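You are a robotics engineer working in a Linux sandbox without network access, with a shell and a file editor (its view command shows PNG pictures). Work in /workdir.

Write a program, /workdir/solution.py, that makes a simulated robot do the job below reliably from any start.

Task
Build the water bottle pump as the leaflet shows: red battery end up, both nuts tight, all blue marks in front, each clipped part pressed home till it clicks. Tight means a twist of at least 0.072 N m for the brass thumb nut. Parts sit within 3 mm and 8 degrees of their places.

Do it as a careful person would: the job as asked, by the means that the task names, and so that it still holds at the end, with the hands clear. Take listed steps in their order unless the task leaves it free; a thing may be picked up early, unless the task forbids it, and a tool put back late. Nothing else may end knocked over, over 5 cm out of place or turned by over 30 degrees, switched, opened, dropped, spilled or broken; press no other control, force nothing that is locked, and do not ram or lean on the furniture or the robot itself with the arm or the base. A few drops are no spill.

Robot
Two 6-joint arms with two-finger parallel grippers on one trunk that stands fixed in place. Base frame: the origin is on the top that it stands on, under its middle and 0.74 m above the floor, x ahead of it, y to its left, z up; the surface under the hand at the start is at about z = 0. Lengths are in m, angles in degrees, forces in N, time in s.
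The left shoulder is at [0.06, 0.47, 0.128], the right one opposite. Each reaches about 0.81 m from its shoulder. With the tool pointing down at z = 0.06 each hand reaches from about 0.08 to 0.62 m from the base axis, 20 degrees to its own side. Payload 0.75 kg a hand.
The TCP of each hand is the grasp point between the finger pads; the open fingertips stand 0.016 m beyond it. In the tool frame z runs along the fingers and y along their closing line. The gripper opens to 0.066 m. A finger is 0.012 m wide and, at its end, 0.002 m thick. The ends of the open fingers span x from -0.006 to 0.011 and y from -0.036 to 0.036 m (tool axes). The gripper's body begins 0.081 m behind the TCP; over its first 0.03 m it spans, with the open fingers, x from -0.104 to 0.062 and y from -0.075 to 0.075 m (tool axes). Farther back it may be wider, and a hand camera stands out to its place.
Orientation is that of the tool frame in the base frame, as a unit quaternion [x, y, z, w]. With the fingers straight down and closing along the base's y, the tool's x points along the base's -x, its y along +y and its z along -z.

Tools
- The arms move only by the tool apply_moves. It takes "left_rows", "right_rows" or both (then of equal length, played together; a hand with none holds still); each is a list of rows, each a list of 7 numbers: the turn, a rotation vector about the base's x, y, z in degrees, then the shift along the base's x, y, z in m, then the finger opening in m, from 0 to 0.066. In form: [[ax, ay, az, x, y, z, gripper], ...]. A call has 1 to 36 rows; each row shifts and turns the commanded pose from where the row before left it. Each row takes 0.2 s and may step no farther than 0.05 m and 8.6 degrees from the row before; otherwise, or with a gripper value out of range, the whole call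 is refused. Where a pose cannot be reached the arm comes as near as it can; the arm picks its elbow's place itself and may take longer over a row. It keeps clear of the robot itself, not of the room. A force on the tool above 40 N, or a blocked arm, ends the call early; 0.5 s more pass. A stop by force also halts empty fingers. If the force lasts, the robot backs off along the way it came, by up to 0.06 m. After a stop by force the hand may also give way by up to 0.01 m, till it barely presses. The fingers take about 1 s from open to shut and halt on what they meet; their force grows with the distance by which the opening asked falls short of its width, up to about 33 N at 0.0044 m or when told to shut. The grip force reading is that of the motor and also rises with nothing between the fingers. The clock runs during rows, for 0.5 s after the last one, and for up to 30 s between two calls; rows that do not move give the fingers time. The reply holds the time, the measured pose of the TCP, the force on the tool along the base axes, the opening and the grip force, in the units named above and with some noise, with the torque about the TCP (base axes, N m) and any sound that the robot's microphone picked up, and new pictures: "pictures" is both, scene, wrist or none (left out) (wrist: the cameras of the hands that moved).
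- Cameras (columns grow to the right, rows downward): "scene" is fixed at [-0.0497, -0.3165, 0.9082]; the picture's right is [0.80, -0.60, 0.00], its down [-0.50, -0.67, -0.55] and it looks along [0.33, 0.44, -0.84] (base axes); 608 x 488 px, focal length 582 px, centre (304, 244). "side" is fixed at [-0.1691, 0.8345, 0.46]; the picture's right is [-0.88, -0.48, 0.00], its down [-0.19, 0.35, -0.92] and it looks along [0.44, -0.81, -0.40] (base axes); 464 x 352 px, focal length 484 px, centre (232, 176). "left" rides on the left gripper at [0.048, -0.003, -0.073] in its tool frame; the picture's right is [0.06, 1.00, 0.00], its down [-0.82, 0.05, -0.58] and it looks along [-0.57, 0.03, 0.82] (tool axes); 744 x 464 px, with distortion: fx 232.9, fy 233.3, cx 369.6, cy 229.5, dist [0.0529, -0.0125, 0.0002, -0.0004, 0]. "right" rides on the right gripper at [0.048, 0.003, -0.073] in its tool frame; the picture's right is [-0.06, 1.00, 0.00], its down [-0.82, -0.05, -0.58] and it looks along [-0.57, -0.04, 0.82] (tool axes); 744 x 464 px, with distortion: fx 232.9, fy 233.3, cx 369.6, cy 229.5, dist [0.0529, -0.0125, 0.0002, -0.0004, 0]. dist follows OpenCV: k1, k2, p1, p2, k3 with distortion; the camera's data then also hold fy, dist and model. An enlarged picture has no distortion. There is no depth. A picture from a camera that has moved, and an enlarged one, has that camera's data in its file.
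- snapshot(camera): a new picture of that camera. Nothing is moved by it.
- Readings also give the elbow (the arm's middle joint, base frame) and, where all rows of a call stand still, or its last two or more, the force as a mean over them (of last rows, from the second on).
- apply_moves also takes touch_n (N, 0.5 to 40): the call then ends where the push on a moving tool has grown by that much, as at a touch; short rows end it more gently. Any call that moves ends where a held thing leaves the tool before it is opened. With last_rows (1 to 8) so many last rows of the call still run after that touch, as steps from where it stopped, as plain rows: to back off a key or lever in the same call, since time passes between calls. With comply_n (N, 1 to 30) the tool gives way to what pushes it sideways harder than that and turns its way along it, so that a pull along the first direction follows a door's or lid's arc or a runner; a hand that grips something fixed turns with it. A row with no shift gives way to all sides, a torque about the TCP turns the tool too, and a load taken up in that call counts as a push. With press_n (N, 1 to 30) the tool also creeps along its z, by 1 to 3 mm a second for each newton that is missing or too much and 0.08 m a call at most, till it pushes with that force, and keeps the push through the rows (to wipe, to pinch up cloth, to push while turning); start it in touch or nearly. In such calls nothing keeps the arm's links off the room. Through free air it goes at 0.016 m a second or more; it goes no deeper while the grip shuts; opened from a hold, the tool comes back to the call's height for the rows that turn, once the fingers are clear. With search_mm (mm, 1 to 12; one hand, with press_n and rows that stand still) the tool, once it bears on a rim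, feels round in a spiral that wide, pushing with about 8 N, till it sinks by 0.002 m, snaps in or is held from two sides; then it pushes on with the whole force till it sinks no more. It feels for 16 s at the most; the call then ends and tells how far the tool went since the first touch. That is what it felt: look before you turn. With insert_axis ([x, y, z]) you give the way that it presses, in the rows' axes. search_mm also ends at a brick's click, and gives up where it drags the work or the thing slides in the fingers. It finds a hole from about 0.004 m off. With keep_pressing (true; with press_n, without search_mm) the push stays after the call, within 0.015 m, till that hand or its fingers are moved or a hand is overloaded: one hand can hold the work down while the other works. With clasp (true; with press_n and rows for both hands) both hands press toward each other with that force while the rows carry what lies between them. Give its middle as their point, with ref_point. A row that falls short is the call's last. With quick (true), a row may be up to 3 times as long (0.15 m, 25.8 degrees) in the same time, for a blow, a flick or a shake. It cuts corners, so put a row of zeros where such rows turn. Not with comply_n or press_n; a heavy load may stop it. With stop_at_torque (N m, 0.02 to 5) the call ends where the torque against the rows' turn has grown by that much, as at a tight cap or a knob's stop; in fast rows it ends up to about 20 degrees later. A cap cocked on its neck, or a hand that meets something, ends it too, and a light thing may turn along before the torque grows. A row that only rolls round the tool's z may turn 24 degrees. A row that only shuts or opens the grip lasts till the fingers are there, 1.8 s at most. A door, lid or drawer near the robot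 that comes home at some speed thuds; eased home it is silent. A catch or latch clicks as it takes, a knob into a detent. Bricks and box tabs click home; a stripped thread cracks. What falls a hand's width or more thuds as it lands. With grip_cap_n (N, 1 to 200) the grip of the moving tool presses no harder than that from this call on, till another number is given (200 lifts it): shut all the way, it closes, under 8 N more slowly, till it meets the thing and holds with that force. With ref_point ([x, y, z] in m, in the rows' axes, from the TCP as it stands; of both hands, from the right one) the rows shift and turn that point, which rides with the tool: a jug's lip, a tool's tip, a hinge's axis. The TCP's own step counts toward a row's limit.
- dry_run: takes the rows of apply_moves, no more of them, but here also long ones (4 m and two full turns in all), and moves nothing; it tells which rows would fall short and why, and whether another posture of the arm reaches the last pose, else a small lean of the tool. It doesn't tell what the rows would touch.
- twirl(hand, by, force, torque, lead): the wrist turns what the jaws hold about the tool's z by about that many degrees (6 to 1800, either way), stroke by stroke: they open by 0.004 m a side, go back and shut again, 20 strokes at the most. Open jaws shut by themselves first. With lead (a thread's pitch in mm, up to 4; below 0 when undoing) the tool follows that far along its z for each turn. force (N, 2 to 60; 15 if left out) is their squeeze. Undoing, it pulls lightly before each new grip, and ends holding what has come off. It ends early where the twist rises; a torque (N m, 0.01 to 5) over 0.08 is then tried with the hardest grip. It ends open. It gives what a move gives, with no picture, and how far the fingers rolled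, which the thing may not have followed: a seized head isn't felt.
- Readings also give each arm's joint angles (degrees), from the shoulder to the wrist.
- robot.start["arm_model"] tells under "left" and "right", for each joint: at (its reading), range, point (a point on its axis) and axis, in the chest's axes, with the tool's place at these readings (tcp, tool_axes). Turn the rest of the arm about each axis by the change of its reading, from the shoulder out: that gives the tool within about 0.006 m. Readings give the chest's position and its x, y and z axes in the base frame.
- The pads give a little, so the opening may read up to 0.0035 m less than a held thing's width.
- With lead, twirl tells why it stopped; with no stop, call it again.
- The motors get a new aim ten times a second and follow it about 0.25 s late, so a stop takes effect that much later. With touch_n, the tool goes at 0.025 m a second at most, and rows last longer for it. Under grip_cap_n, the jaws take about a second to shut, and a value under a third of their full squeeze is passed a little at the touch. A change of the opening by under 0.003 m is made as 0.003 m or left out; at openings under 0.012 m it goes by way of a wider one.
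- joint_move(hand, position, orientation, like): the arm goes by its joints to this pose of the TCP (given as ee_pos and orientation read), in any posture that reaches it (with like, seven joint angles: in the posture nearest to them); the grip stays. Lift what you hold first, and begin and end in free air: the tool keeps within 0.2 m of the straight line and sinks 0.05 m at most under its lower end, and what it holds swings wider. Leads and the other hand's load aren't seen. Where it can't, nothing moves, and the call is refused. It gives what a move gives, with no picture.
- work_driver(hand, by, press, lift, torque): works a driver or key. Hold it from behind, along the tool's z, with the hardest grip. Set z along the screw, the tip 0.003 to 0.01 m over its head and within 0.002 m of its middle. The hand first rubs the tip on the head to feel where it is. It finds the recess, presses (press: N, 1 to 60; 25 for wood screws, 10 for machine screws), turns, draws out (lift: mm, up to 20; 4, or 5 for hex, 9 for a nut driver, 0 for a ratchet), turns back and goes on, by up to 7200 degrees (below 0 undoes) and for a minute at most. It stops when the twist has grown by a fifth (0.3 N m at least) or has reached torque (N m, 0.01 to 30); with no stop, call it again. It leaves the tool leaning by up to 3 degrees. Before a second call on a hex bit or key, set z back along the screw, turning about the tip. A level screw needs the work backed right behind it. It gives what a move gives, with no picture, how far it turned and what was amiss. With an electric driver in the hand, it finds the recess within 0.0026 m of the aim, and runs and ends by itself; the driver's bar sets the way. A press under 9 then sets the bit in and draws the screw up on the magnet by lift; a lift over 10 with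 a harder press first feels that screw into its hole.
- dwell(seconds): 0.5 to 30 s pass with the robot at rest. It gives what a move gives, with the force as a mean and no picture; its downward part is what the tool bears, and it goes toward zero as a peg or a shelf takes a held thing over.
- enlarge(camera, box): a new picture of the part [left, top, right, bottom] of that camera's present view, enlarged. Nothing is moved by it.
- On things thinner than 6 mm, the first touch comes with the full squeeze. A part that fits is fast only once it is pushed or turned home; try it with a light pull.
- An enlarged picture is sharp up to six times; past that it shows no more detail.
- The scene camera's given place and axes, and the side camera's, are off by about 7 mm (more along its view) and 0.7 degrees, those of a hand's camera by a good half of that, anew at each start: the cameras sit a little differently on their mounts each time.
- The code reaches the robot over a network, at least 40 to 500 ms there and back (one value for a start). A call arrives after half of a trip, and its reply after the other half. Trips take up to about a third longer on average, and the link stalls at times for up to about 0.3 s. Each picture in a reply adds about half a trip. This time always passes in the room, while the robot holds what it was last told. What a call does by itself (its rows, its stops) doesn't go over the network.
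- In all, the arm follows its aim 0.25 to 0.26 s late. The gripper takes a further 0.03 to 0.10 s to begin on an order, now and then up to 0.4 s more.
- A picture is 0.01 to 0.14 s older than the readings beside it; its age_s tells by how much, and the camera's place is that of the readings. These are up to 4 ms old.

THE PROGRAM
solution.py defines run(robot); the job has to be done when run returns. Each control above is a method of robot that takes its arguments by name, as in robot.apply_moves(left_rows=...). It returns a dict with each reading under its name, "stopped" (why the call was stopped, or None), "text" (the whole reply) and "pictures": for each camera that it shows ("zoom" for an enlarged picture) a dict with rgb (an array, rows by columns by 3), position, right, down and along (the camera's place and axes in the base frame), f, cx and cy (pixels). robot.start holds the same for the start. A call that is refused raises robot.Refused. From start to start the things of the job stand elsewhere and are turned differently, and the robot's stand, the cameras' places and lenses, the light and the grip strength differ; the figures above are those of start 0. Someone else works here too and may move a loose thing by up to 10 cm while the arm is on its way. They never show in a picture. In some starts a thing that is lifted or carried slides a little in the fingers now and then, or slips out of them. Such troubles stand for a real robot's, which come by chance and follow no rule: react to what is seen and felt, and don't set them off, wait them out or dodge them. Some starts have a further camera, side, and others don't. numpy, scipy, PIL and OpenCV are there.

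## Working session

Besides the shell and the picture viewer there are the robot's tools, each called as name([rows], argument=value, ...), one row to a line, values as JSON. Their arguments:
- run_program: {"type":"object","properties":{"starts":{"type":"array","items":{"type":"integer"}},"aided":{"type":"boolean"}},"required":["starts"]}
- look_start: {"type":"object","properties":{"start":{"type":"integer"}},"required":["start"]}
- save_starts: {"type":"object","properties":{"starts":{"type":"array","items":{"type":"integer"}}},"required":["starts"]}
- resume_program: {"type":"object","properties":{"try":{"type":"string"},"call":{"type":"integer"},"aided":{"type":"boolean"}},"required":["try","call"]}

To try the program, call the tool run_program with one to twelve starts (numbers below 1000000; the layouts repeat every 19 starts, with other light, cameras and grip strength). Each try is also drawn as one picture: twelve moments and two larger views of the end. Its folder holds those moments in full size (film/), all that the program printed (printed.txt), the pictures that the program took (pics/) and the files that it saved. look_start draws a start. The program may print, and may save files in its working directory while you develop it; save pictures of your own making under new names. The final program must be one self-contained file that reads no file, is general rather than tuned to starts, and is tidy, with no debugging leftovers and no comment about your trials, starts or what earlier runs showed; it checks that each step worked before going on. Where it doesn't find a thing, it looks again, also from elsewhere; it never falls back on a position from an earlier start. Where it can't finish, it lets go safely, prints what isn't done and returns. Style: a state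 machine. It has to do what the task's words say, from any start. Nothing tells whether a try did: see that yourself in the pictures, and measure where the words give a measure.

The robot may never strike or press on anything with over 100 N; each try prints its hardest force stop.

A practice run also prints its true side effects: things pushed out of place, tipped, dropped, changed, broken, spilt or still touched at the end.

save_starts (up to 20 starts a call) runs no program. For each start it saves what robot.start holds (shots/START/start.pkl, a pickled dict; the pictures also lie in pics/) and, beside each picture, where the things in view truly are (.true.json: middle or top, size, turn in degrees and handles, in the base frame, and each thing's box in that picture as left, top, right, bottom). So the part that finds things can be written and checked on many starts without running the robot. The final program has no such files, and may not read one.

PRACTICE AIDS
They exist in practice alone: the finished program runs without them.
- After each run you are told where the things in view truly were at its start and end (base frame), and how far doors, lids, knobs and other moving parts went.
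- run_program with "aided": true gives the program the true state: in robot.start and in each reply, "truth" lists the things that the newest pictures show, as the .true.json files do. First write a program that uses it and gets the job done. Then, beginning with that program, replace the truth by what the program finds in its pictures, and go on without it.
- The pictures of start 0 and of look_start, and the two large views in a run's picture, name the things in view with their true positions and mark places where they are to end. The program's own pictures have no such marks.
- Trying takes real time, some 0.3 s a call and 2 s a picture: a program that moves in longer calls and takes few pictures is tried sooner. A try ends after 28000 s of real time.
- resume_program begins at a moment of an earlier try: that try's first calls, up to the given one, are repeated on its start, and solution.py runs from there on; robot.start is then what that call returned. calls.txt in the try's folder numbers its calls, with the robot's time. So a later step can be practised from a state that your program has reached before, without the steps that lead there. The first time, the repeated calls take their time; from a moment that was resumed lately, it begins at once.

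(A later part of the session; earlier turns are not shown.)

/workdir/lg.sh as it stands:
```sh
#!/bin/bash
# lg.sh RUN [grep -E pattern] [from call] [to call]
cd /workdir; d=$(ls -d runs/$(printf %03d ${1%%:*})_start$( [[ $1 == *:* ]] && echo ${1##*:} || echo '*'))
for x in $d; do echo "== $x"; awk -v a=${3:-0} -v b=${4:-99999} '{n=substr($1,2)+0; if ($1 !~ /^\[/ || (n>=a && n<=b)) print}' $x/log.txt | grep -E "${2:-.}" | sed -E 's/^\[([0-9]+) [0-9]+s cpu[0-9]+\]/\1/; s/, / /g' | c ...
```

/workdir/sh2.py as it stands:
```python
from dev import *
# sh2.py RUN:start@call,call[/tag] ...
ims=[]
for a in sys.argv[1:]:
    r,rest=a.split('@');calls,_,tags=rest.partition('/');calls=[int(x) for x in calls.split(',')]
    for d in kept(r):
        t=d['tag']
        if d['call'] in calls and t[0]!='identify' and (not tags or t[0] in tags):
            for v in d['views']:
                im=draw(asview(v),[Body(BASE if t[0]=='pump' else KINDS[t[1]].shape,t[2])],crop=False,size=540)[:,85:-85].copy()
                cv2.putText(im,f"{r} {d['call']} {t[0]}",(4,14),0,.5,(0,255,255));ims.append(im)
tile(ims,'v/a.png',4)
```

run_program(starts=[57,58,59,79,62,64,85,67,72,70,74,80])

```text
start 57: the program ran to its end; ended at 2073 s after 946 calls; force stops 0; side effects: none; picture: runs/040_start57/film.png
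truly, at the start (base frame, m): red valve middle [0.343, 0.182, 0.017], turned -21.0 degrees; blue battery middle [0.297, 0.214, 0.042], turned 35.0 degrees; white spacer middle [0.31, 0.25, 0.043], turned -90.0 degrees; white spacer middle [0.31, 0.31, 0.043], turned -90.0 degrees; green circuit board middle [0.395, 0.25, 0.027], turned -90.0 degrees; blue lamp ring middle [0.327, -0.161, 0.013], turned -132.0 degrees; pump head middle [0.277, 0.409, 0.016], turned -47.0 degrees; pump motor middle [0.408, 0.337, 0.021], turned -145.0 degrees; brass thumb nut middle [0.24, -0.015, 0.014], turned -90.0 degrees; brass thumb nut middle [0.24, -0.07, 0.014], turned -90.0 degrees; black pump shell middle [0.437, -0.036, 0.038], turned 108.0 degrees; grey pump lid middle [0.312, -0.068, 0.022], turned -74.0 degrees; silver key middle [0.165, -0.171, 0.008], turned 10.0 degrees; steel spout middle [0.461, -0.191, 0.013], turned -1.0 degrees; green staff t-shirt middle [0.588, 0.398, 0.048], its own corners (two of the hem, then the upper outer ends) [[0.682, 0.406, 0.008], [0.578, 0.378, 0.006], [0.668, 0.527, 0.016], [0.657, 0.338, 0.005]], the middle of its top edge [0.477, 0.43, 0.008], 12% lying open; tea towel middle [0.291, 0.532, 0.02], its own corners [[0.404, 0.457, 0.029], [0.404, 0.606, 0.005], [0.19, 0.606, 0.005], [0.182, 0.461, 0.024]], 25% lying open
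truly, at the end (base frame, m): red valve middle [0.346, 0.094, 0.057], turned -159.0 degrees; blue battery middle [0.345, 0.069, 0.082], turned 20.0 degrees; white spacer middle [0.345, 0.05, 0.082], turned -137.0 degrees; white spacer middle [0.346, 0.118, 0.082], turned 26.0 degrees; green circuit board middle [0.345, 0.083, 0.121], turned -92.0 degrees; blue lamp ring middle [0.345, 0.068, 0.153], turned -109.0 degrees; pump head middle [0.345, 0.095, 0.066], turned 127.0 degrees; pump motor middle [0.345, 0.095, 0.092], turned 49.0 degrees; brass thumb nut middle [0.345, 0.05, 0.123], turned -40.0 degrees; brass thumb nut middle [0.346, 0.118, 0.123], turned -37.0 degrees; black pump shell middle [0.345, 0.084, 0.09], turned -93.0 degrees; grey pump lid middle [0.345, 0.084, 0.145], turned -92.0 degrees; silver key middle [0.345, 0.068, 0.16], turned 44.0 degrees; steel spout middle [0.347, 0.143, 0.177], turned -91.0 degrees; tea towel middle [0.291, 0.532, 0.02], its own corners [[0.404, 0.457, 0.029], [0.404, 0.606, 0.005], [0.19, 0.606, 0.005], [0.182, 0.461, 0.024]], 25% lying open; white towel tub middle [0.293, 0.53, 0.025], turned -90.0 degrees

start 58: the program ran to its end; ended at 842 s after 403 calls; force stops 0; side effects: none; picture: runs/040_start58/film.png
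truly, at the start (base frame, m): red valve middle [0.258, 0.033, 0.017], turned 173.0 degrees; blue battery middle [0.3, 0.205, 0.042], turned 109.0 degrees; white spacer middle [0.31, 0.25, 0.043], turned -90.0 degrees; white spacer middle [0.31, 0.31, 0.043], turned -90.0 degrees; green circuit board middle [0.395, 0.25, 0.027], turned -90.0 degrees; blue lamp ring middle [0.354, -0.236, 0.009], turned 103.0 degrees; pump head middle [0.203, 0.235, 0.02], turned -34.0 degrees; pump motor middle [0.422, 0.345, 0.021], turned -33.0 degrees; brass thumb nut middle [0.269, -0.051, 0.014], turned 146.0 degrees; brass thumb nut middle [0.256, -0.093, 0.014], turned -54.0 degrees; black pump shell middle [0.453, 0.046, 0.038], turned 82.0 degrees; grey pump lid middle [0.32, -0.05, 0.022], turned -90.0 degrees; silver key middle [0.279, -0.147, 0.017], turned -37.0 degrees; steel spout middle [0.465, -0.122, 0.013], turned -98.0 degrees; pump base middle [0.345, 0.085, 0.067], turned -90.0 degrees; pump parts board middle [0.325, 0.085, 0.026], turned -90.0 degrees
truly, at the end (base frame, m): red valve middle [0.345, 0.096, 0.057], turned -79.0 degrees; blue battery middle [0.345, 0.069, 0.082], turned 77.0 degrees; white spacer middle [0.31, 0.25, 0.043], turned -90.0 degrees; white spacer middle [0.346, 0.119, 0.083], turned 28.0 degrees; green circuit board middle [0.395, 0.25, 0.027], turned -90.0 degrees; blue lamp ring middle [0.354, -0.236, 0.009], turned 103.0 degrees; pump head middle [0.345, 0.096, 0.066], turned 116.0 degrees; pump motor middle [0.345, 0.096, 0.092], turned 81.0 degrees; brass thumb nut middle [0.269, -0.051, 0.014], turned 146.0 degrees; brass thumb nut middle [0.256, -0.093, 0.014], turned -54.0 degrees; black pump shell middle [0.453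, 0.046, 0.038], turned 82.0 degrees; grey pump lid middle [0.32, -0.05, 0.022], turned -90.0 degrees; silver key middle [0.279, -0.147, 0.017], turned -37.0 degrees; steel spout middle [0.465, -0.122, 0.013], turned -98.0 degrees; tea towel middle [0.291, 0.532, 0.02], its own corners [[0.404, 0.457, 0.029], [0.404, 0.606, 0.005], [0.19, 0.606, 0.005], [0.182, 0.461, 0.024]], 25% lying open; white towel tub middle [0.293, 0.53, 0.025], turned -90.0 degrees
Not finished (there is no way to bring the spacer to its seat). Not fitted: spacer, spacer, circuit, nut, nut, shell, lid, spout, ring, key

start 59: the program ran to its end; ended at 1901 s after 968 calls; force stops 0; side effects: none; picture: runs/040_start59/film.png
truly, at the start (base frame, m): red valve middle [0.284, 0.089, 0.017], turned -16.0 degrees; blue battery middle [0.296, 0.21, 0.042], turned -47.0 degrees; white spacer middle [0.31, 0.25, 0.043], turned -90.0 degrees; white spacer middle [0.31, 0.31, 0.043], turned -90.0 degrees; green circuit board middle [0.395, 0.25, 0.027], turned -90.0 degrees; blue lamp ring middle [0.352, -0.177, 0.013], turned 150.0 degrees; pump head middle [0.253, 0.183, 0.02], turned 93.0 degrees; pump motor middle [0.231, 0.431, 0.012], turned -140.0 degrees; brass thumb nut middle [0.24, -0.015, 0.014], turned -90.0 degrees; brass thumb nut middle [0.238, -0.114, 0.014], turned -102.0 degrees; black pump shell middle [0.447, -0.019, 0.038], turned -28.0 degrees; grey pump lid middle [0.32, -0.05, 0.022], turned -90.0 degrees; silver key middle [0.167, -0.127, 0.008], turned 61.0 degrees; steel spout middle [0.469, -0.115, 0.011], turned 142.0 degrees; pump base middle [0.345, 0.085, 0.067], turned -90.0 degrees; pump parts board middle [0.325, 0.085, 0.026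], turned -90.0 degrees
truly, at the end (base frame, m): red valve middle [0.346, 0.095, 0.057], turned 76.0 degrees; blue battery middle [0.345, 0.069, 0.082], turned 118.0 degrees; white spacer middle [0.345, 0.118, 0.082], turned 39.0 degrees; white spacer middle [0.345, 0.05, 0.082], turned -150.0 degrees; green circuit board middle [0.344, 0.083, 0.121], turned -91.0 degrees; blue lamp ring middle [0.345, 0.068, 0.153], turned 46.0 degrees; pump head middle [0.345, 0.095, 0.066], turned -112.0 degrees; pump motor middle [0.345, 0.095, 0.092], turned -143.0 degrees; brass thumb nut middle [0.345, 0.118, 0.123], turned -81.0 degrees; brass thumb nut middle [0.345, 0.05, 0.123], turned -162.0 degrees; black pump shell middle [0.345, 0.084, 0.09], turned -93.0 degrees; grey pump lid middle [0.345, 0.084, 0.145], turned -92.0 degrees; silver key middle [0.345, 0.068, 0.16], turned 168.0 degrees; steel spout middle [0.347, 0.143, 0.177], turned -93.0 degrees; tea towel middle [0.291, 0.532, 0.02], its own corners [[0.404, 0.457, 0.029], [0.404, 0.606, 0.005], [0.19, 0.606, 0.005], [0.182, 0.461, 0.024]], 25% lying open; white towel tub middle [0.293, 0.53, 0.025], turned -90.0 degrees

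start 79: the program ran to its end; ended at 1845 s after 924 calls; force stops 0; side effects: none; picture: runs/040_start79/film.png
truly, at the start (base frame, m): red valve middle [0.394, 0.338, 0.017], turned -26.0 degrees; blue battery middle [0.328, 0.196, 0.042], turned 158.0 degrees; white spacer middle [0.31, 0.25, 0.043], turned -90.0 degrees; white spacer middle [0.31, 0.31, 0.043], turned -90.0 degrees; green circuit board middle [0.395, 0.25, 0.027], turned -90.0 degrees; blue lamp ring middle [0.146, -0.161, 0.004], turned 96.0 degrees; pump head middle [0.355, 0.365, 0.02], turned 75.0 degrees; pump motor middle [0.262, 0.137, 0.021], turned -40.0 degrees; brass thumb nut middle [0.24, -0.015, 0.014], turned -90.0 degrees; brass thumb nut middle [0.24, -0.07, 0.014], turned -90.0 degrees; black pump shell middle [0.415, -0.016, 0.038], turned 169.0 degrees; grey pump lid middle [0.304, -0.076, 0.022], turned 100.0 degrees; silver key middle [0.215, -0.138, 0.017], turned 42.0 degrees; steel spout middle [0.401, -0.114, 0.016], turned 142.0 degrees; tea towel middle [0.291, 0.532, 0.02], its own corners [[0.404, 0.457, 0.029], [0.404, 0.606, 0.005], [0.19, 0.606, 0.005], [0.182, 0.461, 0.024]], 25% lying open; white towel tub middle [0.293, 0.53, 0.025], turned -90.0 degrees
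truly, at the end (base frame, m): red valve middle [0.345, 0.095, 0.057], turned -101.0 degrees; blue battery middle [0.345, 0.07, 0.082], turned 112.0 degrees; white spacer middle [0.345, 0.119, 0.082], turned 64.0 degrees; white spacer middle [0.345, 0.051, 0.082], turned -152.0 degrees; green circuit board middle [0.345, 0.084, 0.121], turned -90.0 degrees; blue lamp ring middle [0.345, 0.069, 0.153], turned 112.0 degrees; pump head middle [0.345, 0.096, 0.066], turned 169.0 degrees; pump motor middle [0.345, 0.096, 0.092], turned 112.0 degrees; brass thumb nut middle [0.345, 0.119, 0.123], turned -84.0 degrees; brass thumb nut middle [0.345, 0.051, 0.123], turned -176.0 degrees; black pump shell middle [0.345, 0.085, 0.09], turned -93.0 degrees; grey pump lid middle [0.345, 0.085, 0.145], turned -91.0 degrees; silver key middle [0.345, 0.069, 0.16], turned 13.0 degrees; steel spout middle [0.346, 0.144, 0.177], turned -91.0 degrees; tea towel middle [0.291, 0.532, 0.02], its own corners [[0.404, 0.457, 0.029], [0.404, 0.606, 0.005], [0.19, 0.606, 0.005], [0.182, 0.461, 0.024]], 25% lying open; white towel tub middle [0.293, 0.53, 0.025], turned -90.0 degrees

start 62: the program ran to its end; ended at 1983 s after 924 calls; force stops 0; side effects: none; picture: runs/040_start62/film.png
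truly, at the start (base frame, m): red valve middle [0.363, 0.371, 0.017], turned -19.0 degrees; blue battery middle [0.292, 0.212, 0.042], turned -64.0 degrees; white spacer middle [0.31, 0.25, 0.043], turned -90.0 degrees; white spacer middle [0.31, 0.31, 0.043], turned -90.0 degrees; green circuit board middle [0.395, 0.25, 0.027], turned -90.0 degrees; blue lamp ring middle [0.284, -0.13, 0.013], turned 31.0 degrees; pump head middle [0.246, 0.022, 0.02], turned -10.0 degrees; pump motor middle [0.284, 0.126, 0.021], turned -13.0 degrees; brass thumb nut middle [0.248, -0.044, 0.014], turned 90.0 degrees; brass thumb nut middle [0.233, -0.11, 0.014], turned 2.0 degrees; black pump shell middle [0.404, -0.034, 0.038], turned 83.0 degrees; grey pump lid middle [0.32, -0.05, 0.022], turned -90.0 degrees; silver key middle [0.309, -0.234, 0.007], turned -78.0 degrees; steel spout middle [0.434, -0.143, 0.015], turned 120.0 degrees; pump base middle [0.345, 0.085, 0.067], turned -90.0 degrees; pump parts board middle [0.325, 0.085, 0.026], turned -90.0 degrees
truly, at the end (base frame, m): red valve middle [0.346, 0.095, 0.058], turned -95.0 degrees; blue battery middle [0.345, 0.069, 0.082], turned -80.0 degrees; white spacer middle [0.344, 0.05, 0.082], turned -130.0 degrees; white spacer middle [0.345, 0.118, 0.082], turned 23.0 degrees; green circuit board middle [0.344, 0.084, 0.121], turned -91.0 degrees; blue lamp ring middle [0.344, 0.07, 0.153], turned 29.0 degrees; pump head middle [0.345, 0.096, 0.066], turned 15.0 degrees; pump motor middle [0.345, 0.096, 0.092], turned 96.0 degrees; brass thumb nut middle [0.345, 0.051, 0.123], turned 76.0 degrees; brass thumb nut middle [0.345, 0.119, 0.123], turned -82.0 degrees; black pump shell middle [0.345, 0.085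, 0.09], turned -93.0 degrees; grey pump lid middle [0.345, 0.085, 0.145], turned -92.0 degrees; silver key middle [0.344, 0.069, 0.16], turned 86.0 degrees; steel spout middle [0.347, 0.144, 0.177], turned -92.0 degrees; tea towel middle [0.291, 0.532, 0.02], its own corners [[0.404, 0.457, 0.029], [0.404, 0.606, 0.005], [0.19, 0.606, 0.005], [0.182, 0.461, 0.024]], 25% lying open; white towel tub middle [0.293, 0.53, 0.025], turned -90.0 degrees

start 64: the program ran to its end; ended at 1874 s after 1029 calls; force stops 0; side effects: none; picture: runs/040_start64/film.png
truly, at the start (base frame, m): red valve middle [0.404, 0.315, 0.017], turned 127.0 degrees; blue battery middle [0.29, 0.137, 0.042], turned -116.0 degrees; white spacer middle [0.31, 0.25, 0.043], turned -90.0 degrees; white spacer middle [0.31, 0.31, 0.043], turned -90.0 degrees; green circuit board middle [0.395, 0.25, 0.027], turned -90.0 degrees; blue lamp ring middle [0.323, -0.301, 0.004], turned 163.0 degrees; pump head middle [0.244, 0.074, 0.02], turned -178.0 degrees; pump motor middle [0.26, 0.244, 0.021], turned -21.0 degrees; brass thumb nut middle [0.24, -0.015, 0.014], turned -90.0 degrees; brass thumb nut middle [0.224, -0.076, 0.014], turned -135.0 degrees; black pump shell middle [0.456, 0.117, 0.038], turned -76.0 degrees; grey pump lid middle [0.32, -0.05, 0.022], turned -90.0 degrees; silver key middle [0.198, -0.15, 0.017], turned -23.0 degrees; steel spout middle [0.468, -0.162, 0.01], turned -102.0 degrees; pump base middle [0.345, 0.085, 0.067], turned -90.0 degrees; pump parts board middle [0.325, 0.085, 0.026], turned -90.0 degrees
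truly, at the end (base frame, m): red valve middle [0.345, 0.095, 0.057], turned 112.0 degrees; blue battery middle [0.345, 0.069, 0.082], turned -160.0 degrees; white spacer middle [0.346, 0.05, 0.082], turned -138.0 degrees; white spacer middle [0.346, 0.118, 0.082], turned 25.0 degrees; green circuit board middle [0.345, 0.084, 0.121], turned -91.0 degrees; blue lamp ring middle [0.345, 0.069, 0.153], turned -5.0 degrees; pump head middle [0.345, 0.096, 0.066], turned 94.0 degrees; pump motor middle [0.345, 0.096, 0.092], turned 84.0 degrees; brass thumb nut middle [0.345, 0.119, 0.123], turned 42.0 degrees; brass thumb nut middle [0.346, 0.051, 0.123], turned -41.0 degrees; black pump shell middle [0.345, 0.085, 0.09], turned -92.0 degrees; grey pump lid middle [0.345, 0.085, 0.145], turned -92.0 degrees; silver key middle [0.345, 0.069, 0.16], turned 136.0 degrees; steel spout middle [0.347, 0.143, 0.177], turned -91.0 degrees; tea towel middle [0.291, 0.532, 0.02], its own corners [[0.404, 0.457, 0.029], [0.404, 0.606, 0.005], [0.19, 0.606, 0.005], [0.182, 0.461, 0.024]], 25% lying open; white towel tub middle [0.293, 0.53, 0.025], turned -90.0 degrees

start 85: the program ran to its end; ended at 1896 s after 933 calls; force stops 0; side effects: none; picture: runs/040_start85/film.png
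truly, at the start (base frame, m): red valve middle [0.177, 0.25, 0.008], turned -149.0 degrees; blue battery middle [0.321, 0.109, 0.042], turned 141.0 degrees; white spacer middle [0.31, 0.2, 0.043], turned -90.0 degrees; white spacer middle [0.31, 0.26, 0.043], turned -90.0 degrees; green circuit board middle [0.395, 0.2, 0.027], turned -90.0 degrees; blue lamp ring middle [0.331, -0.219, 0.013], turned -88.0 degrees; pump head middle [0.261, 0.005, 0.02], turned 125.0 degrees; pump motor middle [0.364, 0.132, 0.021], turned 130.0 degrees; brass thumb nut middle [0.24, -0.065, 0.014], turned -90.0 degrees; brass thumb nut middle [0.25, -0.166, 0.014], turned -103.0 degrees; black pump shell middle [0.446, -0.096, 0.038], turned -176.0 degrees; grey pump lid middle [0.329, -0.1, 0.022], turned -94.0 degrees; silver key middle [0.315, -0.297, 0.008], turned 66.0 degrees; steel spout middle [0.481, -0.177, 0.011], turned 131.0 degrees; pump base middle [0.345, 0.035, 0.067], turned -90.0 degrees; pump parts board middle [0.325, 0.035, 0.026], turned -90.0 degrees
truly, at the end (base frame, m): red valve middle [0.346, 0.046, 0.057], turned 120.0 degrees; blue battery middle [0.345, 0.019, 0.082], turned 110.0 degrees; white spacer middle [0.346, 0.069, 0.082], turned -66.0 degrees; white spacer middle [0.345, 0.0, 0.082], turned 116.0 degrees; green circuit board middle [0.344, 0.035, 0.121], turned -91.0 degrees; blue lamp ring middle [0.345, 0.019, 0.153], turned 72.0 degrees; pump head middle [0.345, 0.046, 0.066], turned 62.0 degrees; pump motor middle [0.345, 0.046, 0.092], turned -32.0 degrees; brass thumb nut middle [0.345, 0.069, 0.123], turned -115.0 degrees; brass thumb nut middle [0.345, 0.001, 0.123], turned -167.0 degrees; black pump shell middle [0.345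, 0.035, 0.09], turned -92.0 degrees; grey pump lid middle [0.345, 0.035, 0.145], turned -91.0 degrees; silver key middle [0.345, 0.019, 0.16], turned -171.0 degrees; steel spout middle [0.346, 0.094, 0.177], turned -91.0 degrees; tea towel middle [0.291, 0.482, 0.02], its own corners [[0.404, 0.407, 0.029], [0.404, 0.556, 0.005], [0.19, 0.556, 0.005], [0.182, 0.411, 0.024]], 25% lying open; white towel tub middle [0.293, 0.48, 0.025], turned -90.0 degrees

start 67: the program ran to its end; ended at 1880 s after 930 calls; force stops 0; side effects: none; picture: runs/040_start67/film.png
truly, at the start (base frame, m): red valve middle [0.343, 0.157, 0.017], turned 37.0 degrees; blue battery middle [0.31, 0.185, 0.042], turned -90.0 degrees; white spacer middle [0.31, 0.25, 0.043], turned -90.0 degrees; white spacer middle [0.31, 0.31, 0.043], turned -90.0 degrees; green circuit board middle [0.395, 0.25, 0.027], turned -90.0 degrees; blue lamp ring middle [0.102, -0.135, 0.004], turned 158.0 degrees; pump head middle [0.302, 0.38, 0.02], turned 174.0 degrees; pump motor middle [0.257, 0.386, 0.021], turned 13.0 degrees; brass thumb nut middle [0.258, 0.003, 0.014], turned -179.0 degrees; brass thumb nut middle [0.239, -0.124, 0.014], turned -177.0 degrees; black pump shell middle [0.42, -0.071, 0.038], turned 25.0 degrees; grey pump lid middle [0.32, -0.05, 0.022], turned -90.0 degrees; silver key middle [0.277, -0.15, 0.017], turned 124.0 degrees; steel spout middle [0.382, -0.186, 0.016], turned 142.0 degrees; pump base middle [0.345, 0.085, 0.067], turned -90.0 degrees; pump parts board middle [0.325, 0.085, 0.026], turned -90.0 degrees
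truly, at the end (base frame, m): red valve middle [0.346, 0.095, 0.058], turned -8.0 degrees; blue battery middle [0.345, 0.069, 0.082], turned -136.0 degrees; white spacer middle [0.345, 0.05, 0.082], turned -133.0 degrees; white spacer middle [0.347, 0.118, 0.082], turned -155.0 degrees; green circuit board middle [0.345, 0.084, 0.121], turned -92.0 degrees; blue lamp ring middle [0.346, 0.069, 0.153], turned 5.0 degrees; pump head middle [0.345, 0.095, 0.066], turned -81.0 degrees; pump motor middle [0.345, 0.095, 0.092], turned 76.0 degrees; brass thumb nut middle [0.345, 0.05, 0.123], turned 166.0 degrees; brass thumb nut middle [0.346, 0.118, 0.123], turned 25.0 degrees; black pump shell middle [0.345, 0.084, 0.09], turned -91.0 degrees; grey pump lid middle [0.345, 0.084, 0.145], turned -90.0 degrees; silver key middle [0.345, 0.068, 0.16], turned 10.0 degrees; steel spout middle [0.345, 0.143, 0.177], turned -89.0 degrees; tea towel middle [0.291, 0.532, 0.02], its own corners [[0.404, 0.457, 0.029], [0.404, 0.606, 0.005], [0.19, 0.606, 0.005], [0.182, 0.461, 0.024]], 25% lying open; white towel tub middle [0.293, 0.53, 0.025], turned -90.0 degrees

start 72: the program ran to its end; ended at 1642 s after 893 calls; force stops 0; side effects: none; picture: runs/040_start72/film.png
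truly, at the start (base frame, m): red valve middle [0.294, 0.128, 0.017], turned -22.0 degrees; blue battery middle [0.31, 0.185, 0.042], turned -90.0 degrees; white spacer middle [0.31, 0.25, 0.043], turned -90.0 degrees; white spacer middle [0.31, 0.31, 0.043], turned -90.0 degrees; green circuit board middle [0.395, 0.25, 0.027], turned -90.0 degrees; blue lamp ring middle [0.344, -0.239, 0.009], turned 163.0 degrees; pump head middle [0.177, 0.267, 0.015], turned -84.0 degrees; pump motor middle [0.202, 0.203, 0.021], turned 27.0 degrees; brass thumb nut middle [0.256, -0.041, 0.014], turned -76.0 degrees; brass thumb nut middle [0.247, -0.082, 0.014], turned -60.0 degrees; black pump shell middle [0.381, -0.158, 0.056], turned 177.0 degrees; grey pump lid middle [0.169, -0.069, 0.018], turned 88.0 degrees; silver key middle [0.256, -0.167, 0.016], turned -174.0 degrees; steel spout middle [0.416, 0.094, 0.016], turned 120.0 degrees; pump base middle [0.345, 0.085, 0.067], turned -90.0 degrees; pump parts board middle [0.325, 0.085, 0.026], turned -90.0 degrees
truly, at the end (base frame, m): red valve middle [0.346, 0.096, 0.058], turned -96.0 degrees; blue battery middle [0.345, 0.07, 0.082], turned -138.0 degrees; white spacer middle [0.345, 0.052, 0.082], turned -149.0 degrees; white spacer middle [0.346, 0.119, 0.082], turned -149.0 degrees; green circuit board middle [0.345, 0.086, 0.121], turned -91.0 degrees; blue lamp ring middle [0.346, 0.069, 0.153], turned -18.0 degrees; pump head middle [0.345, 0.096, 0.066], turned 156.0 degrees; pump motor middle [0.345, 0.096, 0.092], turned 112.0 degrees; brass thumb nut middle [0.345, 0.051, 0.123], turned 152.0 degrees; brass thumb nut middle [0.345, 0.119, 0.123], turned 51.0 degrees; black pump shell middle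 [0.345, 0.085, 0.09], turned -90.0 degrees; grey pump lid middle [0.345, 0.085, 0.145], turned -90.0 degrees; silver key middle [0.345, 0.069, 0.16], turned -119.0 degrees; steel spout middle [0.344, 0.144, 0.177], turned -88.0 degrees; tea towel middle [0.291, 0.532, 0.02], its own corners [[0.404, 0.457, 0.029], [0.404, 0.606, 0.005], [0.19, 0.606, 0.005], [0.182, 0.461, 0.024]], 25% lying open; white towel tub middle [0.293, 0.53, 0.025], turned -90.0 degrees

start 70: the program ran to its end; ended at 2087 s after 930 calls; force stops 0; side effects: none; picture: runs/040_start70/film.png
truly, at the start (base frame, m): red valve middle [0.253, 0.326, 0.017], turned -168.0 degrees; blue battery middle [0.291, 0.198, 0.042], turned 102.0 degrees; white spacer middle [0.31, 0.25, 0.043], turned -90.0 degrees; white spacer middle [0.31, 0.31, 0.043], turned -90.0 degrees; green circuit board middle [0.395, 0.25, 0.027], turned -90.0 degrees; blue lamp ring middle [0.349, -0.128, 0.013], turned -88.0 degrees; pump head middle [0.386, 0.337, 0.02], turned 35.0 degrees; pump motor middle [0.366, 0.175, 0.021], turned 150.0 degrees; brass thumb nut middle [0.269, -0.031, 0.014], turned 159.0 degrees; brass thumb nut middle [0.251, -0.122, 0.014], turned -123.0 degrees; black pump shell middle [0.436, -0.029, 0.038], turned -178.0 degrees; grey pump lid middle [0.32, -0.05, 0.022], turned -90.0 degrees; silver key middle [0.196, -0.155, 0.017], turned -171.0 degrees; steel spout middle [0.395, -0.165, 0.038], turned -90.0 degrees; pump base middle [0.345, 0.085, 0.067], turned -90.0 degrees; pump parts board middle [0.325, 0.085, 0.026], turned -90.0 degrees
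truly, at the end (base frame, m): red valve middle [0.346, 0.096, 0.057], turned 57.0 degrees; blue battery middle [0.345, 0.069, 0.082], turned 62.0 degrees; white spacer middle [0.346, 0.118, 0.082], turned 46.0 degrees; white spacer middle [0.345, 0.05, 0.082], turned -154.0 degrees; green circuit board middle [0.345, 0.084, 0.121], turned -91.0 degrees; blue lamp ring middle [0.345, 0.069, 0.153], turned 62.0 degrees; pump head middle [0.345, 0.096, 0.066], turned 154.0 degrees; pump motor middle [0.345, 0.096, 0.092], turned 74.0 degrees; brass thumb nut middle [0.346, 0.051, 0.123], turned -22.0 degrees; brass thumb nut middle [0.345, 0.119, 0.123], turned 91.0 degrees; black pump shell middle [0.345, 0.085, 0.09], turned -91.0 degrees; grey pump lid middle [0.345, 0.085, 0.145], turned -91.0 degrees; silver key middle [0.345, 0.069, 0.16], turned -129.0 degrees; steel spout middle [0.346, 0.144, 0.177], turned -91.0 degrees; tea towel middle [0.291, 0.532, 0.02], its own corners [[0.404, 0.457, 0.029], [0.404, 0.606, 0.005], [0.19, 0.606, 0.005], [0.182, 0.461, 0.024]], 25% lying open; white towel tub middle [0.293, 0.53, 0.025], turned -90.0 degrees

start 74: the program ran to its end; ended at 1222 s after 585 calls; force stops 0; side effects: wp nut is still touched; picture: runs/040_start74/film.png
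truly, at the start (base frame, m): red valve middle [0.446, 0.244, 0.017], turned -175.0 degrees; blue battery middle [0.298, 0.159, 0.042], turned -98.0 degrees; white spacer middle [0.31, 0.2, 0.043], turned -90.0 degrees; white spacer middle [0.31, 0.26, 0.043], turned -90.0 degrees; green circuit board middle [0.395, 0.2, 0.027], turned -90.0 degrees; blue lamp ring middle [0.352, -0.251, 0.013], turned 2.0 degrees; pump head middle [0.364, 0.333, 0.02], turned 57.0 degrees; pump motor middle [0.247, 0.32, 0.021], turned 52.0 degrees; brass thumb nut middle [0.24, -0.065, 0.014], turned -90.0 degrees; brass thumb nut middle [0.24, -0.12, 0.014], turned -90.0 degrees; black pump shell middle [0.448, 0.023, 0.038], turned -126.0 degrees; grey pump lid middle [0.319, -0.087, 0.022], turned 31.0 degrees; silver key middle [0.314, -0.191, 0.017], turned 34.0 degrees; steel spout middle [0.435, -0.09, 0.016], turned -151.0 degrees; pump base middle [0.345, 0.035, 0.067], turned -90.0 degrees; pump parts board middle [0.325, 0.035, 0.026], turned -90.0 degrees
truly, at the end (base frame, m): red valve middle [0.346, 0.045, 0.057], turned 99.0 degrees; blue battery middle [0.345, 0.019, 0.082], turned -119.0 degrees; white spacer middle [0.346, 0.0, 0.083], turned 131.0 degrees; white spacer middle [0.345, 0.068, 0.083], turned -138.0 degrees; green circuit board middle [0.345, 0.035, 0.122], turned -90.0 degrees; blue lamp ring middle [0.352, -0.251, 0.013], turned 2.0 degrees; pump head middle [0.345, 0.046, 0.066], turned 123.0 degrees; pump motor middle [0.345, 0.046, 0.092], turned -3.0 degrees; brass thumb nut middle [0.281, -0.475, 0.234], turned 158.0 degrees; brass thumb nut middle [0.24, -0.12, 0.014], turned -90.0 degrees; black pump shell middle [0.448, 0.023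, 0.038], turned -126.0 degrees; grey pump lid middle [0.319, -0.087, 0.022], turned 31.0 degrees; silver key middle [0.314, -0.191, 0.017], turned 34.0 degrees; steel spout middle [0.436, -0.091, 0.015], turned -151.0 degrees; tea towel middle [0.291, 0.482, 0.02], its own corners [[0.404, 0.407, 0.029], [0.404, 0.556, 0.005], [0.19, 0.556, 0.005], [0.182, 0.411, 0.024]], 25% lying open; white towel tub middle [0.293, 0.48, 0.025], turned -90.0 degrees
Not finished (the nut was not where it was expected). Not fitted: nut, nut, shell, lid, spout, ring, key

start 80: the program ran to its end; ended at 1889 s after 928 calls; force stops 0; side effects: none; picture: runs/040_start80/film.png
truly, at the start (base frame, m): red valve middle [0.255, 0.166, 0.017], turned -104.0 degrees; blue battery middle [0.3, 0.105, 0.042], turned 1.0 degrees; white spacer middle [0.31, 0.2, 0.043], turned -90.0 degrees; white spacer middle [0.31, 0.26, 0.043], turned -90.0 degrees; green circuit board middle [0.395, 0.2, 0.027], turned -90.0 degrees; blue lamp ring middle [0.346, -0.314, 0.004], turned 107.0 degrees; pump head middle [0.256, 0.098, 0.02], turned -8.0 degrees; pump motor middle [0.236, 0.004, 0.021], turned 103.0 degrees; brass thumb nut middle [0.24, -0.065, 0.014], turned -90.0 degrees; brass thumb nut middle [0.243, -0.146, 0.014], turned 136.0 degrees; black pump shell middle [0.435, 0.079, 0.038], turned 84.0 degrees; grey pump lid middle [0.32, -0.1, 0.022], turned -90.0 degrees; silver key middle [0.289, -0.191, 0.017], turned -52.0 degrees; steel spout middle [0.464, -0.089, 0.014], turned -129.0 degrees; pump base middle [0.345, 0.035, 0.067], turned -90.0 degrees; pump parts board middle [0.325, 0.035, 0.026], turned -90.0 degrees
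truly, at the end (base frame, m): red valve middle [0.346, 0.045, 0.057], turned -133.0 degrees; blue battery middle [0.346, 0.02, 0.082], turned 33.0 degrees; white spacer middle [0.346, 0.069, 0.082], turned 39.0 degrees; white spacer middle [0.346, 0.001, 0.082], turned 115.0 degrees; green circuit board middle [0.345, 0.034, 0.121], turned -91.0 degrees; blue lamp ring middle [0.346, 0.019, 0.153], turned 31.0 degrees; pump head middle [0.346, 0.046, 0.066], turned -98.0 degrees; pump motor middle [0.346, 0.046, 0.092], turned 82.0 degrees; brass thumb nut middle [0.346, 0.001, 0.123], turned 165.0 degrees; brass thumb nut middle [0.346, 0.069, 0.123], turned -42.0 degrees; black pump shell middle [0.346, 0.035, 0.09], turned -93.0 degrees; grey pump lid middle [0.346, 0.035, 0.145], turned -91.0 degrees; silver key middle [0.345, 0.019, 0.16], turned -132.0 degrees; steel spout middle [0.347, 0.094, 0.177], turned -92.0 degrees; tea towel middle [0.291, 0.482, 0.02], its own corners [[0.404, 0.407, 0.029], [0.404, 0.556, 0.005], [0.19, 0.556, 0.005], [0.182, 0.411, 0.024]], 25% lying open; white towel tub middle [0.293, 0.48, 0.025], turned -90.0 degrees
```

```bash
cd /workdir; export OMP_NUM_THREADS=1 OPENBLAS_NUM_THREADS=1; ./lg.sh 40 'TROUBLE' | uniq -f1 -c | cut -c1-100; for d in runs/040_*; do echo -n "$(grep -c 'heard: snap' $d/log.txt) "; done; echo; W=150 ./lg.sh 40:58 '.' 270 403 | grep -vE 'approach|sink|>' | head -50
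```

```text
      1 == runs/040_start57
      1 == runs/040_start58
      1 356 TROUBLE the spacer was not where it was expected
      1 362 TROUBLE there is no way to bring the spacer to its seat
      2 372 TROUBLE the spacer has been moved
      3 388 TROUBLE there is no way to bring the spacer to its seat
      1 == runs/040_start59
      3 228 TROUBLE the left arm has fallen short
      1 == runs/040_start62
      1 == runs/040_start64
      1 715 TROUBLE the left hand has met something
      1 989 TROUBLE the key was not where it was expected
      1 == runs/040_start67
      1 == runs/040_start70
      1 == runs/040_start72
      1 == runs/040_start74
      1 227 TROUBLE stopped in row 4 (left hand): the held thing left the tool; the commanded pose i
      1 247 TROUBLE stopped in row 10 (left hand): the held thing left the tool; the commanded pose 
      1 273 TROUBLE stopped in row 14 (left hand): the held thing left the tool; the commanded pose 
      1 504 TROUBLE stopped in row 6 (left hand): the held thing left the tool; the commanded pose i
      1 526 TROUBLE the left hand has met something
      1 535 TROUBLE the right arm has fallen short
      3 565 TROUBLE the nut was not where it was expected
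      1 == runs/040_start79
      1 == runs/040_start80
      1 == runs/040_start85
      1 204 TROUBLE the motor was not where it was expected
      1 301 TROUBLE the spacer has been moved
6 2 6 6 6 6 6 6 2 6 6 6 
== runs/040_start58
271 gauge motor [1.0 0.96 0.84] 0.392 235 [0.28 -0.38 0.21 -0.42 -0.62 -1.06] 22.4
271 pump 0.538 1087 [0.04 -0.03 -0.22 0.02 -0.31 0.01] [0.0 0.0 1.26 -0.47 0.49 -0.39]
278 sunk motor 0 1.122
278 STATE releasing motor 
279   press 6 [-0.28 0.89 -0.55] [-1.3 0.6 9.0] 
280   press 11 [-0.74 1.2 -1.63] [1.5 -1.9 11.9] snap
282 STATE checking motor 
287 pump 0.633 1015 [-0.01 -0.04 -1.02 0.31 -0.55 0.18] [0.0 0.0 1.04 -0.45 0.18 0.01]
287 RESULT motor 0.503 [-0.16 0.03 2.43 0.04 0.01 0.0]
287 STATE going_on motor 
287 STATE locating spacer 
292 inspect spacer 0.827 [0.81 0.82 0.82] [-0.28 -0.08 0.41] [-0.0 -0.0 1.0]
292 STATE taking spacer 
292 plan spacer 0.191 l(31,30 t0@-96 x@150 p0 c0.0 o7.0) l(35,12 t0@0 x@-90 p0 c0.0 o3.0)
295 last look spacer 0.696 110 [0.05 0.01 -0.0 0.01 0.28 0.16]
300 gripped 10.4 11.9 33.6
302 hold spacer [1.0 0.78 0.86] 0.543 66 [0.17 -1.16 0.0 -0.98 -0.07 -0.14] 10.4
302 STATE carrying spacer 
302 plan spacer 0.165 held l(35,12 t1@-98 x@-90 p1 c0 o3.0)
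309 gauge spacer [1.0 0.95 0.81] 0.645 269 [-0.05 -0.46 -0.01 0.53 -0.15 -0.45] 10.4
309 pump 0.62 918 [-0.0 0.07 0.02 0.34 -0.78 -0.13] [0.0 0.0 0.02 -0.14 -0.37 0.18]
323 sunk spacer 0 0.208
323 STATE releasing spacer 
325 STATE checking spacer 
330 pump 0.53 880 [0.0 0.0 0.13 -0.47 0.66 -0.64] [0.0 0.0 0.04 0.2 -1.15 -0.13]
330 RESULT spacer 0.521 [1.83 1.12 -0.0 2.64 -3.65 1.9]
330 STATE locating spacer 
335 inspect spacer 0.283 [0.28 0.0 0.3] [10.27 4.58 -27.55] [0.0 -0.0 1.0]
337 identify spacer 0.275 1 0.81 [286.17 -31.17 9.72]
341 identify spacer 0.246 1 0.415 [454.3 -41.73 13.67]
343 identify spacer 0.26 1 0.071 [196.45 114.3 5.08]
343 identify spacer 0.233 1 0.072 [196.05 204.23 7.07]
343 identify spacer 0.304 1 0.068 [196.27 164.69 7.53]
343 identify spacer 0.241 1 0.07 [196.13 197.77 7.75]
343 identify spacer 0.241 1 0.068 [197.41 -62.69 5.6]
345 identify spacer 0.212 1 0.601 [311.02 252.89 12.65]
345 identify spacer 0.285 1 0.415 [180.74 360.09 19.9]
350 identify spacer 0.401 1 0.431 [391.66 -200.98 10.81]
353 identify spacer 0.242 1 0.719 [189.51 314.68 15.22]
356 identify spacer 0.669 1 0.001 [455.25 -158.74 15.15]
356 identified spacer
356 TROUBLE the spacer was not where it was expected
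356 STATE recovering spacer 
358 STATE locating spacer 
362 inspect spacer 0.487 [0.42 0.49 0.32] [1.04 -2.24 -11.61] [-0.99 -0.17 -0.01]
362 STATE taking spacer 
362 plan spacer inf
362 TROUBLE there is no way to bring the spacer to its seat
362 STATE recovering spacer 
```

```bash
cd /workdir; export OMP_NUM_THREADS=1 OPENBLAS_NUM_THREADS=1; ls -la runs/040_start58/views.pkl; python3 sh2.py 40:58@330/result 40:58@335/inspect; W=150 ./lg.sh 40:74 '.' 490 585 | grep -vE 'sink|> dwell|identify ' | head -70
```

```text
-rw-r--r-- 1 agent agent 39521858 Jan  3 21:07 runs/040_start58/views.pkl
== runs/040_start74
492 inspect nut 0.769 [0.76 0.78 0.77] [0.61 -0.54 0.1] [0.0 0.0 1.0]
492 STATE taking nut 
492 plan nut 0.502 l(24,-6 t0@77 x@76 p0 c0.0 o7.0) l(35,7 t0@0 x@-179 p0 c0.0 o3.0)
495   approach 24.0 [-0.37 -0.62 3.33] [-1.35 -0.73 -0.2] [0.5 -1.4 1.9]
496 last look nut 0.615 128 [-0.04 -0.03 -0.0 -0.73 0.25 0.15]
497   approach 15.0 [-1.65 0.79 0.33] [0.23 0.15 -0.36] [-1.9 5.4 -0.3]
498   approach 9.0 [-0.25 -0.79 -1.04] [-0.36 -0.05 -0.2] [0.0 -0.8 2.2]
499   approach 4.0 [-0.12 -0.51 -0.85] [-0.36 -0.05 -0.36] [-0.6 -0.5 2.1]
500   approach 0.0 [-0.2 -0.32 -0.85] [-0.36 -0.05 -0.36] [0.9 -0.9 1.7]
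501 gripped 12.8 14.5 33.0
503 hold nut [1.0 0.96 0.88] 0.687 72 [0.11 0.45 -0.01 0.46 0.07 -0.33] 12.8
503 STATE carrying nut 
503 plan nut 0.151 held l(35,7 t1@-81 x@91 p1 c0 o3.0)
504    > apply_moves {} stopped in row 6 (left hand): the held thing left the tool; the commanded pose is now the measured one ["left joints allow a t
504 TROUBLE stopped in row 6 (left hand): the held thing left the tool; the commanded pose is now the measured one
504 STATE recovering nut 
506 STATE checking nut 
507    > joint_move {'hand': 'left'} None []
512 pump 0.686 639 [-0.03 -0.08 0.08 -0.4 0.31 -0.14] [0.0 0.0 0.72 0.22 -0.9 -0.05]
512 RESULT nut 0.0 [-0.51 0.28 0.0 7.18 -1.14 5.96]
512 STATE locating nut 
515 identified nut
520 inspect nut 0.814 [0.7 0.81 0.8] [0.07 -0.47 -3.22] [-1.0 0.0 -0.0]
520 STATE taking nut 
520 shove nut 0.771 [-16.41 -37.57 0.0] -134.324 l(26,3 t15@-90 x@39 p76 c0 o7.0)
522   approach 24.0 [0.52 0.11 -0.68] [-0.91 -0.73 -0.02] [0.0 0.7 1.5]
523   approach 12.0 [1.52 -1.45 1.85] [0.59 0.5 -0.05] [-2.9 3.5 0.1]
524   approach 0.0 [0.37 0.5 -0.06] [0.06 0.29 0.02] [-0.4 0.0 0.9]
525   approach 41.0 [0.41 0.73 0.41] [0.55 0.55 -0.02] [-1.7 5.3 0.5]
526   approach 27.333 [6.48 2.49 2.81] [0.53 0.39 0.47] [-1.5 6.1 3.3]
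526 TROUBLE the left hand has met something
526 STATE recovering nut 
529 STATE locating nut 
534 inspect nut 0.115 [0.03 0.11 0.0] [-1.33 12.26 -2.34] [-1.0 0.01 -0.03]
535 TROUBLE the right arm has fallen short
535 STATE recovering nut 
537 STATE checking nut 
538    > joint_move {'hand': 'right'} None []
542 pump 0.715 694 [-0.02 -0.04 -0.17 0.36 -0.21 -0.12] [0.0 0.0 0.8 -0.18 -0.59 -0.14]
542 RESULT nut 0.0 [0.44 -0.18 0.0 -1.95 -4.44 5.87]
542 STATE locating nut 
545 identified nut
549 inspect nut 0.8 [0.7 0.82 0.79] [0.16 -0.54 -3.0] [-1.0 -0.0 -0.0]
549 STATE taking nut 
549 shove nut 0.787 [-15.86 -37.81 0.0] -134.324 r(26,3 t15@-90 x@39 p76 c0 o7.0)
552   approach 32.0 [0.51 -2.98 -6.4] [-1.16 0.12 -0.11] [-1.9 -2.8 -2.8]
553   approach 16.0 [-0.01 3.21 4.47] [0.22 0.08 0.24] [4.6 11.6 1.1]
554   approach 0.0 [-0.55 1.26 3.35] [0.14 0.26 0.91] [3.4 9.2 -1.2]
555   approach 41.0 [0.65 1.45 0.93] [0.31 0.23 1.12] [4.4 10.2 -0.4]
556   approach 27.333 [0.17 1.82 1.86] [0.43 0.31 1.28] [2.7 9.0 -0.6]
557   approach 13.667 [0.52 1.32 1.32] [0.59 0.31 1.56] [3.3 7.7 -0.9]
558   approach 0.0 [0.91 1.12 1.15] [0.86 0.33 1.6] [3.8 7.3 -0.3]
559 STATE locating nut 
563 inspect nut 0.0 [0.0 0.0 0.0] [1.43 4.95 -1.39] [-0.97 0.01 0.23]
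565 identified nut
565 TROUBLE the nut was not where it was expected
565 STATE recovering nut 
567 STATE locating nut 
571 inspect nut 0.0 [0.0 0.0 0.0] [2.78 -0.48 12.17] [-0.91 -0.03 0.42]
574 identified nut
574 TROUBLE the nut was not where it was expected
574 STATE recovering nut 
576 STATE locating nut 
580 inspect nut 0.0 [0.0 0.0 0.0] [1.01 3.51 10.98] [-0.98 0.0 -0.18]
582 identified nut
582 TROUBLE the nut was not where it was expected
582 STATE recovering nut 
584 STATE giving_up nut 
584 STATE finishing nut 
```

View /workdir/v/a.png

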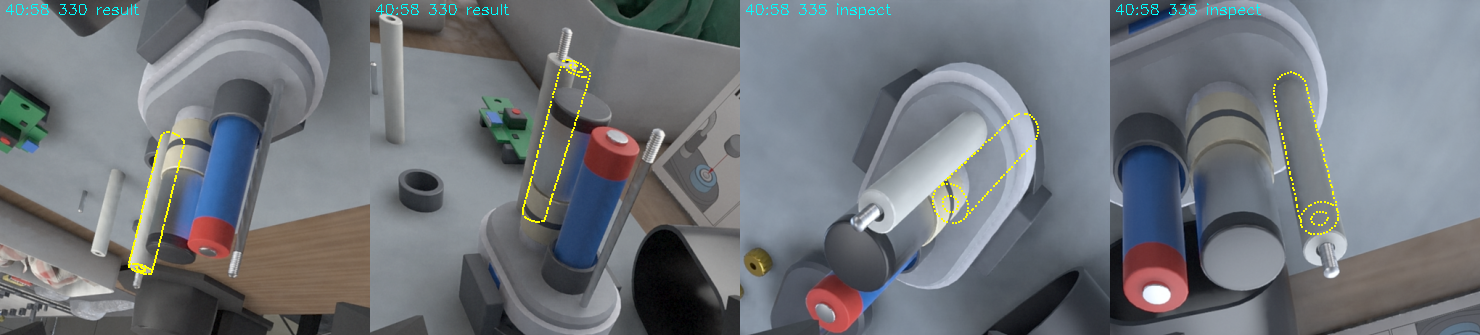

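```bash
cd /workdir; export OMP_NUM_THREADS=1 OPENBLAS_NUM_THREADS=1; python3 sh2.py 40:74@520,534,549,563/inspect; grep -H "inspect nut" runs/0[234]*/log.txt | grep -vE " 1.0\]$" | sed -E 's/runs.//; s/.log.txt//; s/, / /g' | cut -c1-130 | head
```

```text
026_start23:[603 1132s cpu58] inspect nut 0.019 [0.0 0.0 0.0] [-3.97 -1.51 -3.8] [0.22 0.0 0.97]
026_start23:[614 1152s cpu60] inspect nut 0.0 [0.0 0.0 0.0] [-5.58 4.08 0.79] [-0.05 -0.37 0.93]
026_start23:[626 1178s cpu62] inspect nut 0.0 [0.0 0.0 0.0] [-0.81 4.3 4.79] [-0.99 -0.01 -0.13]
026_start23:[638 1203s cpu63] inspect nut 0.0 [0.0 0.0 0.0] [-0.84 3.67 5.11] [0.09 -0.22 0.97]
026_start23:[650 1229s cpu64] inspect nut 0.0 [0.0 0.0 0.0] [-6.86 1.3 1.25] [-0.21 -0.06 0.98]
026_start23:[663 1254s cpu65] inspect nut 0.0 [0.0 0.0 0.0] [-1.7 4.29 3.34] [-0.05 -0.15 0.99]
026_start27:[555 971s cpu56] inspect nut 0.682 [0.68 0.0 0.52] [-0.19 -1.07 0.78] [0.06 0.1 0.99]
026_start28:[549 1118s cpu57] inspect nut 0.0 [0.0 0.0 0.0] [-4.18 -5.26 -8.94] [0.03 0.23 0.97]
033_start50:[444 788s cpu88] inspect nut 0.0 [0.0 0.0 0.0] [6.49 -1.39 -2.37] [0.05 0.13 0.99]
040_start74:[520 1063s cpu78] inspect nut 0.814 [0.7 0.81 0.8] [0.07 -0.47 -3.22] [-1.0 0.0 -0.0]
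```

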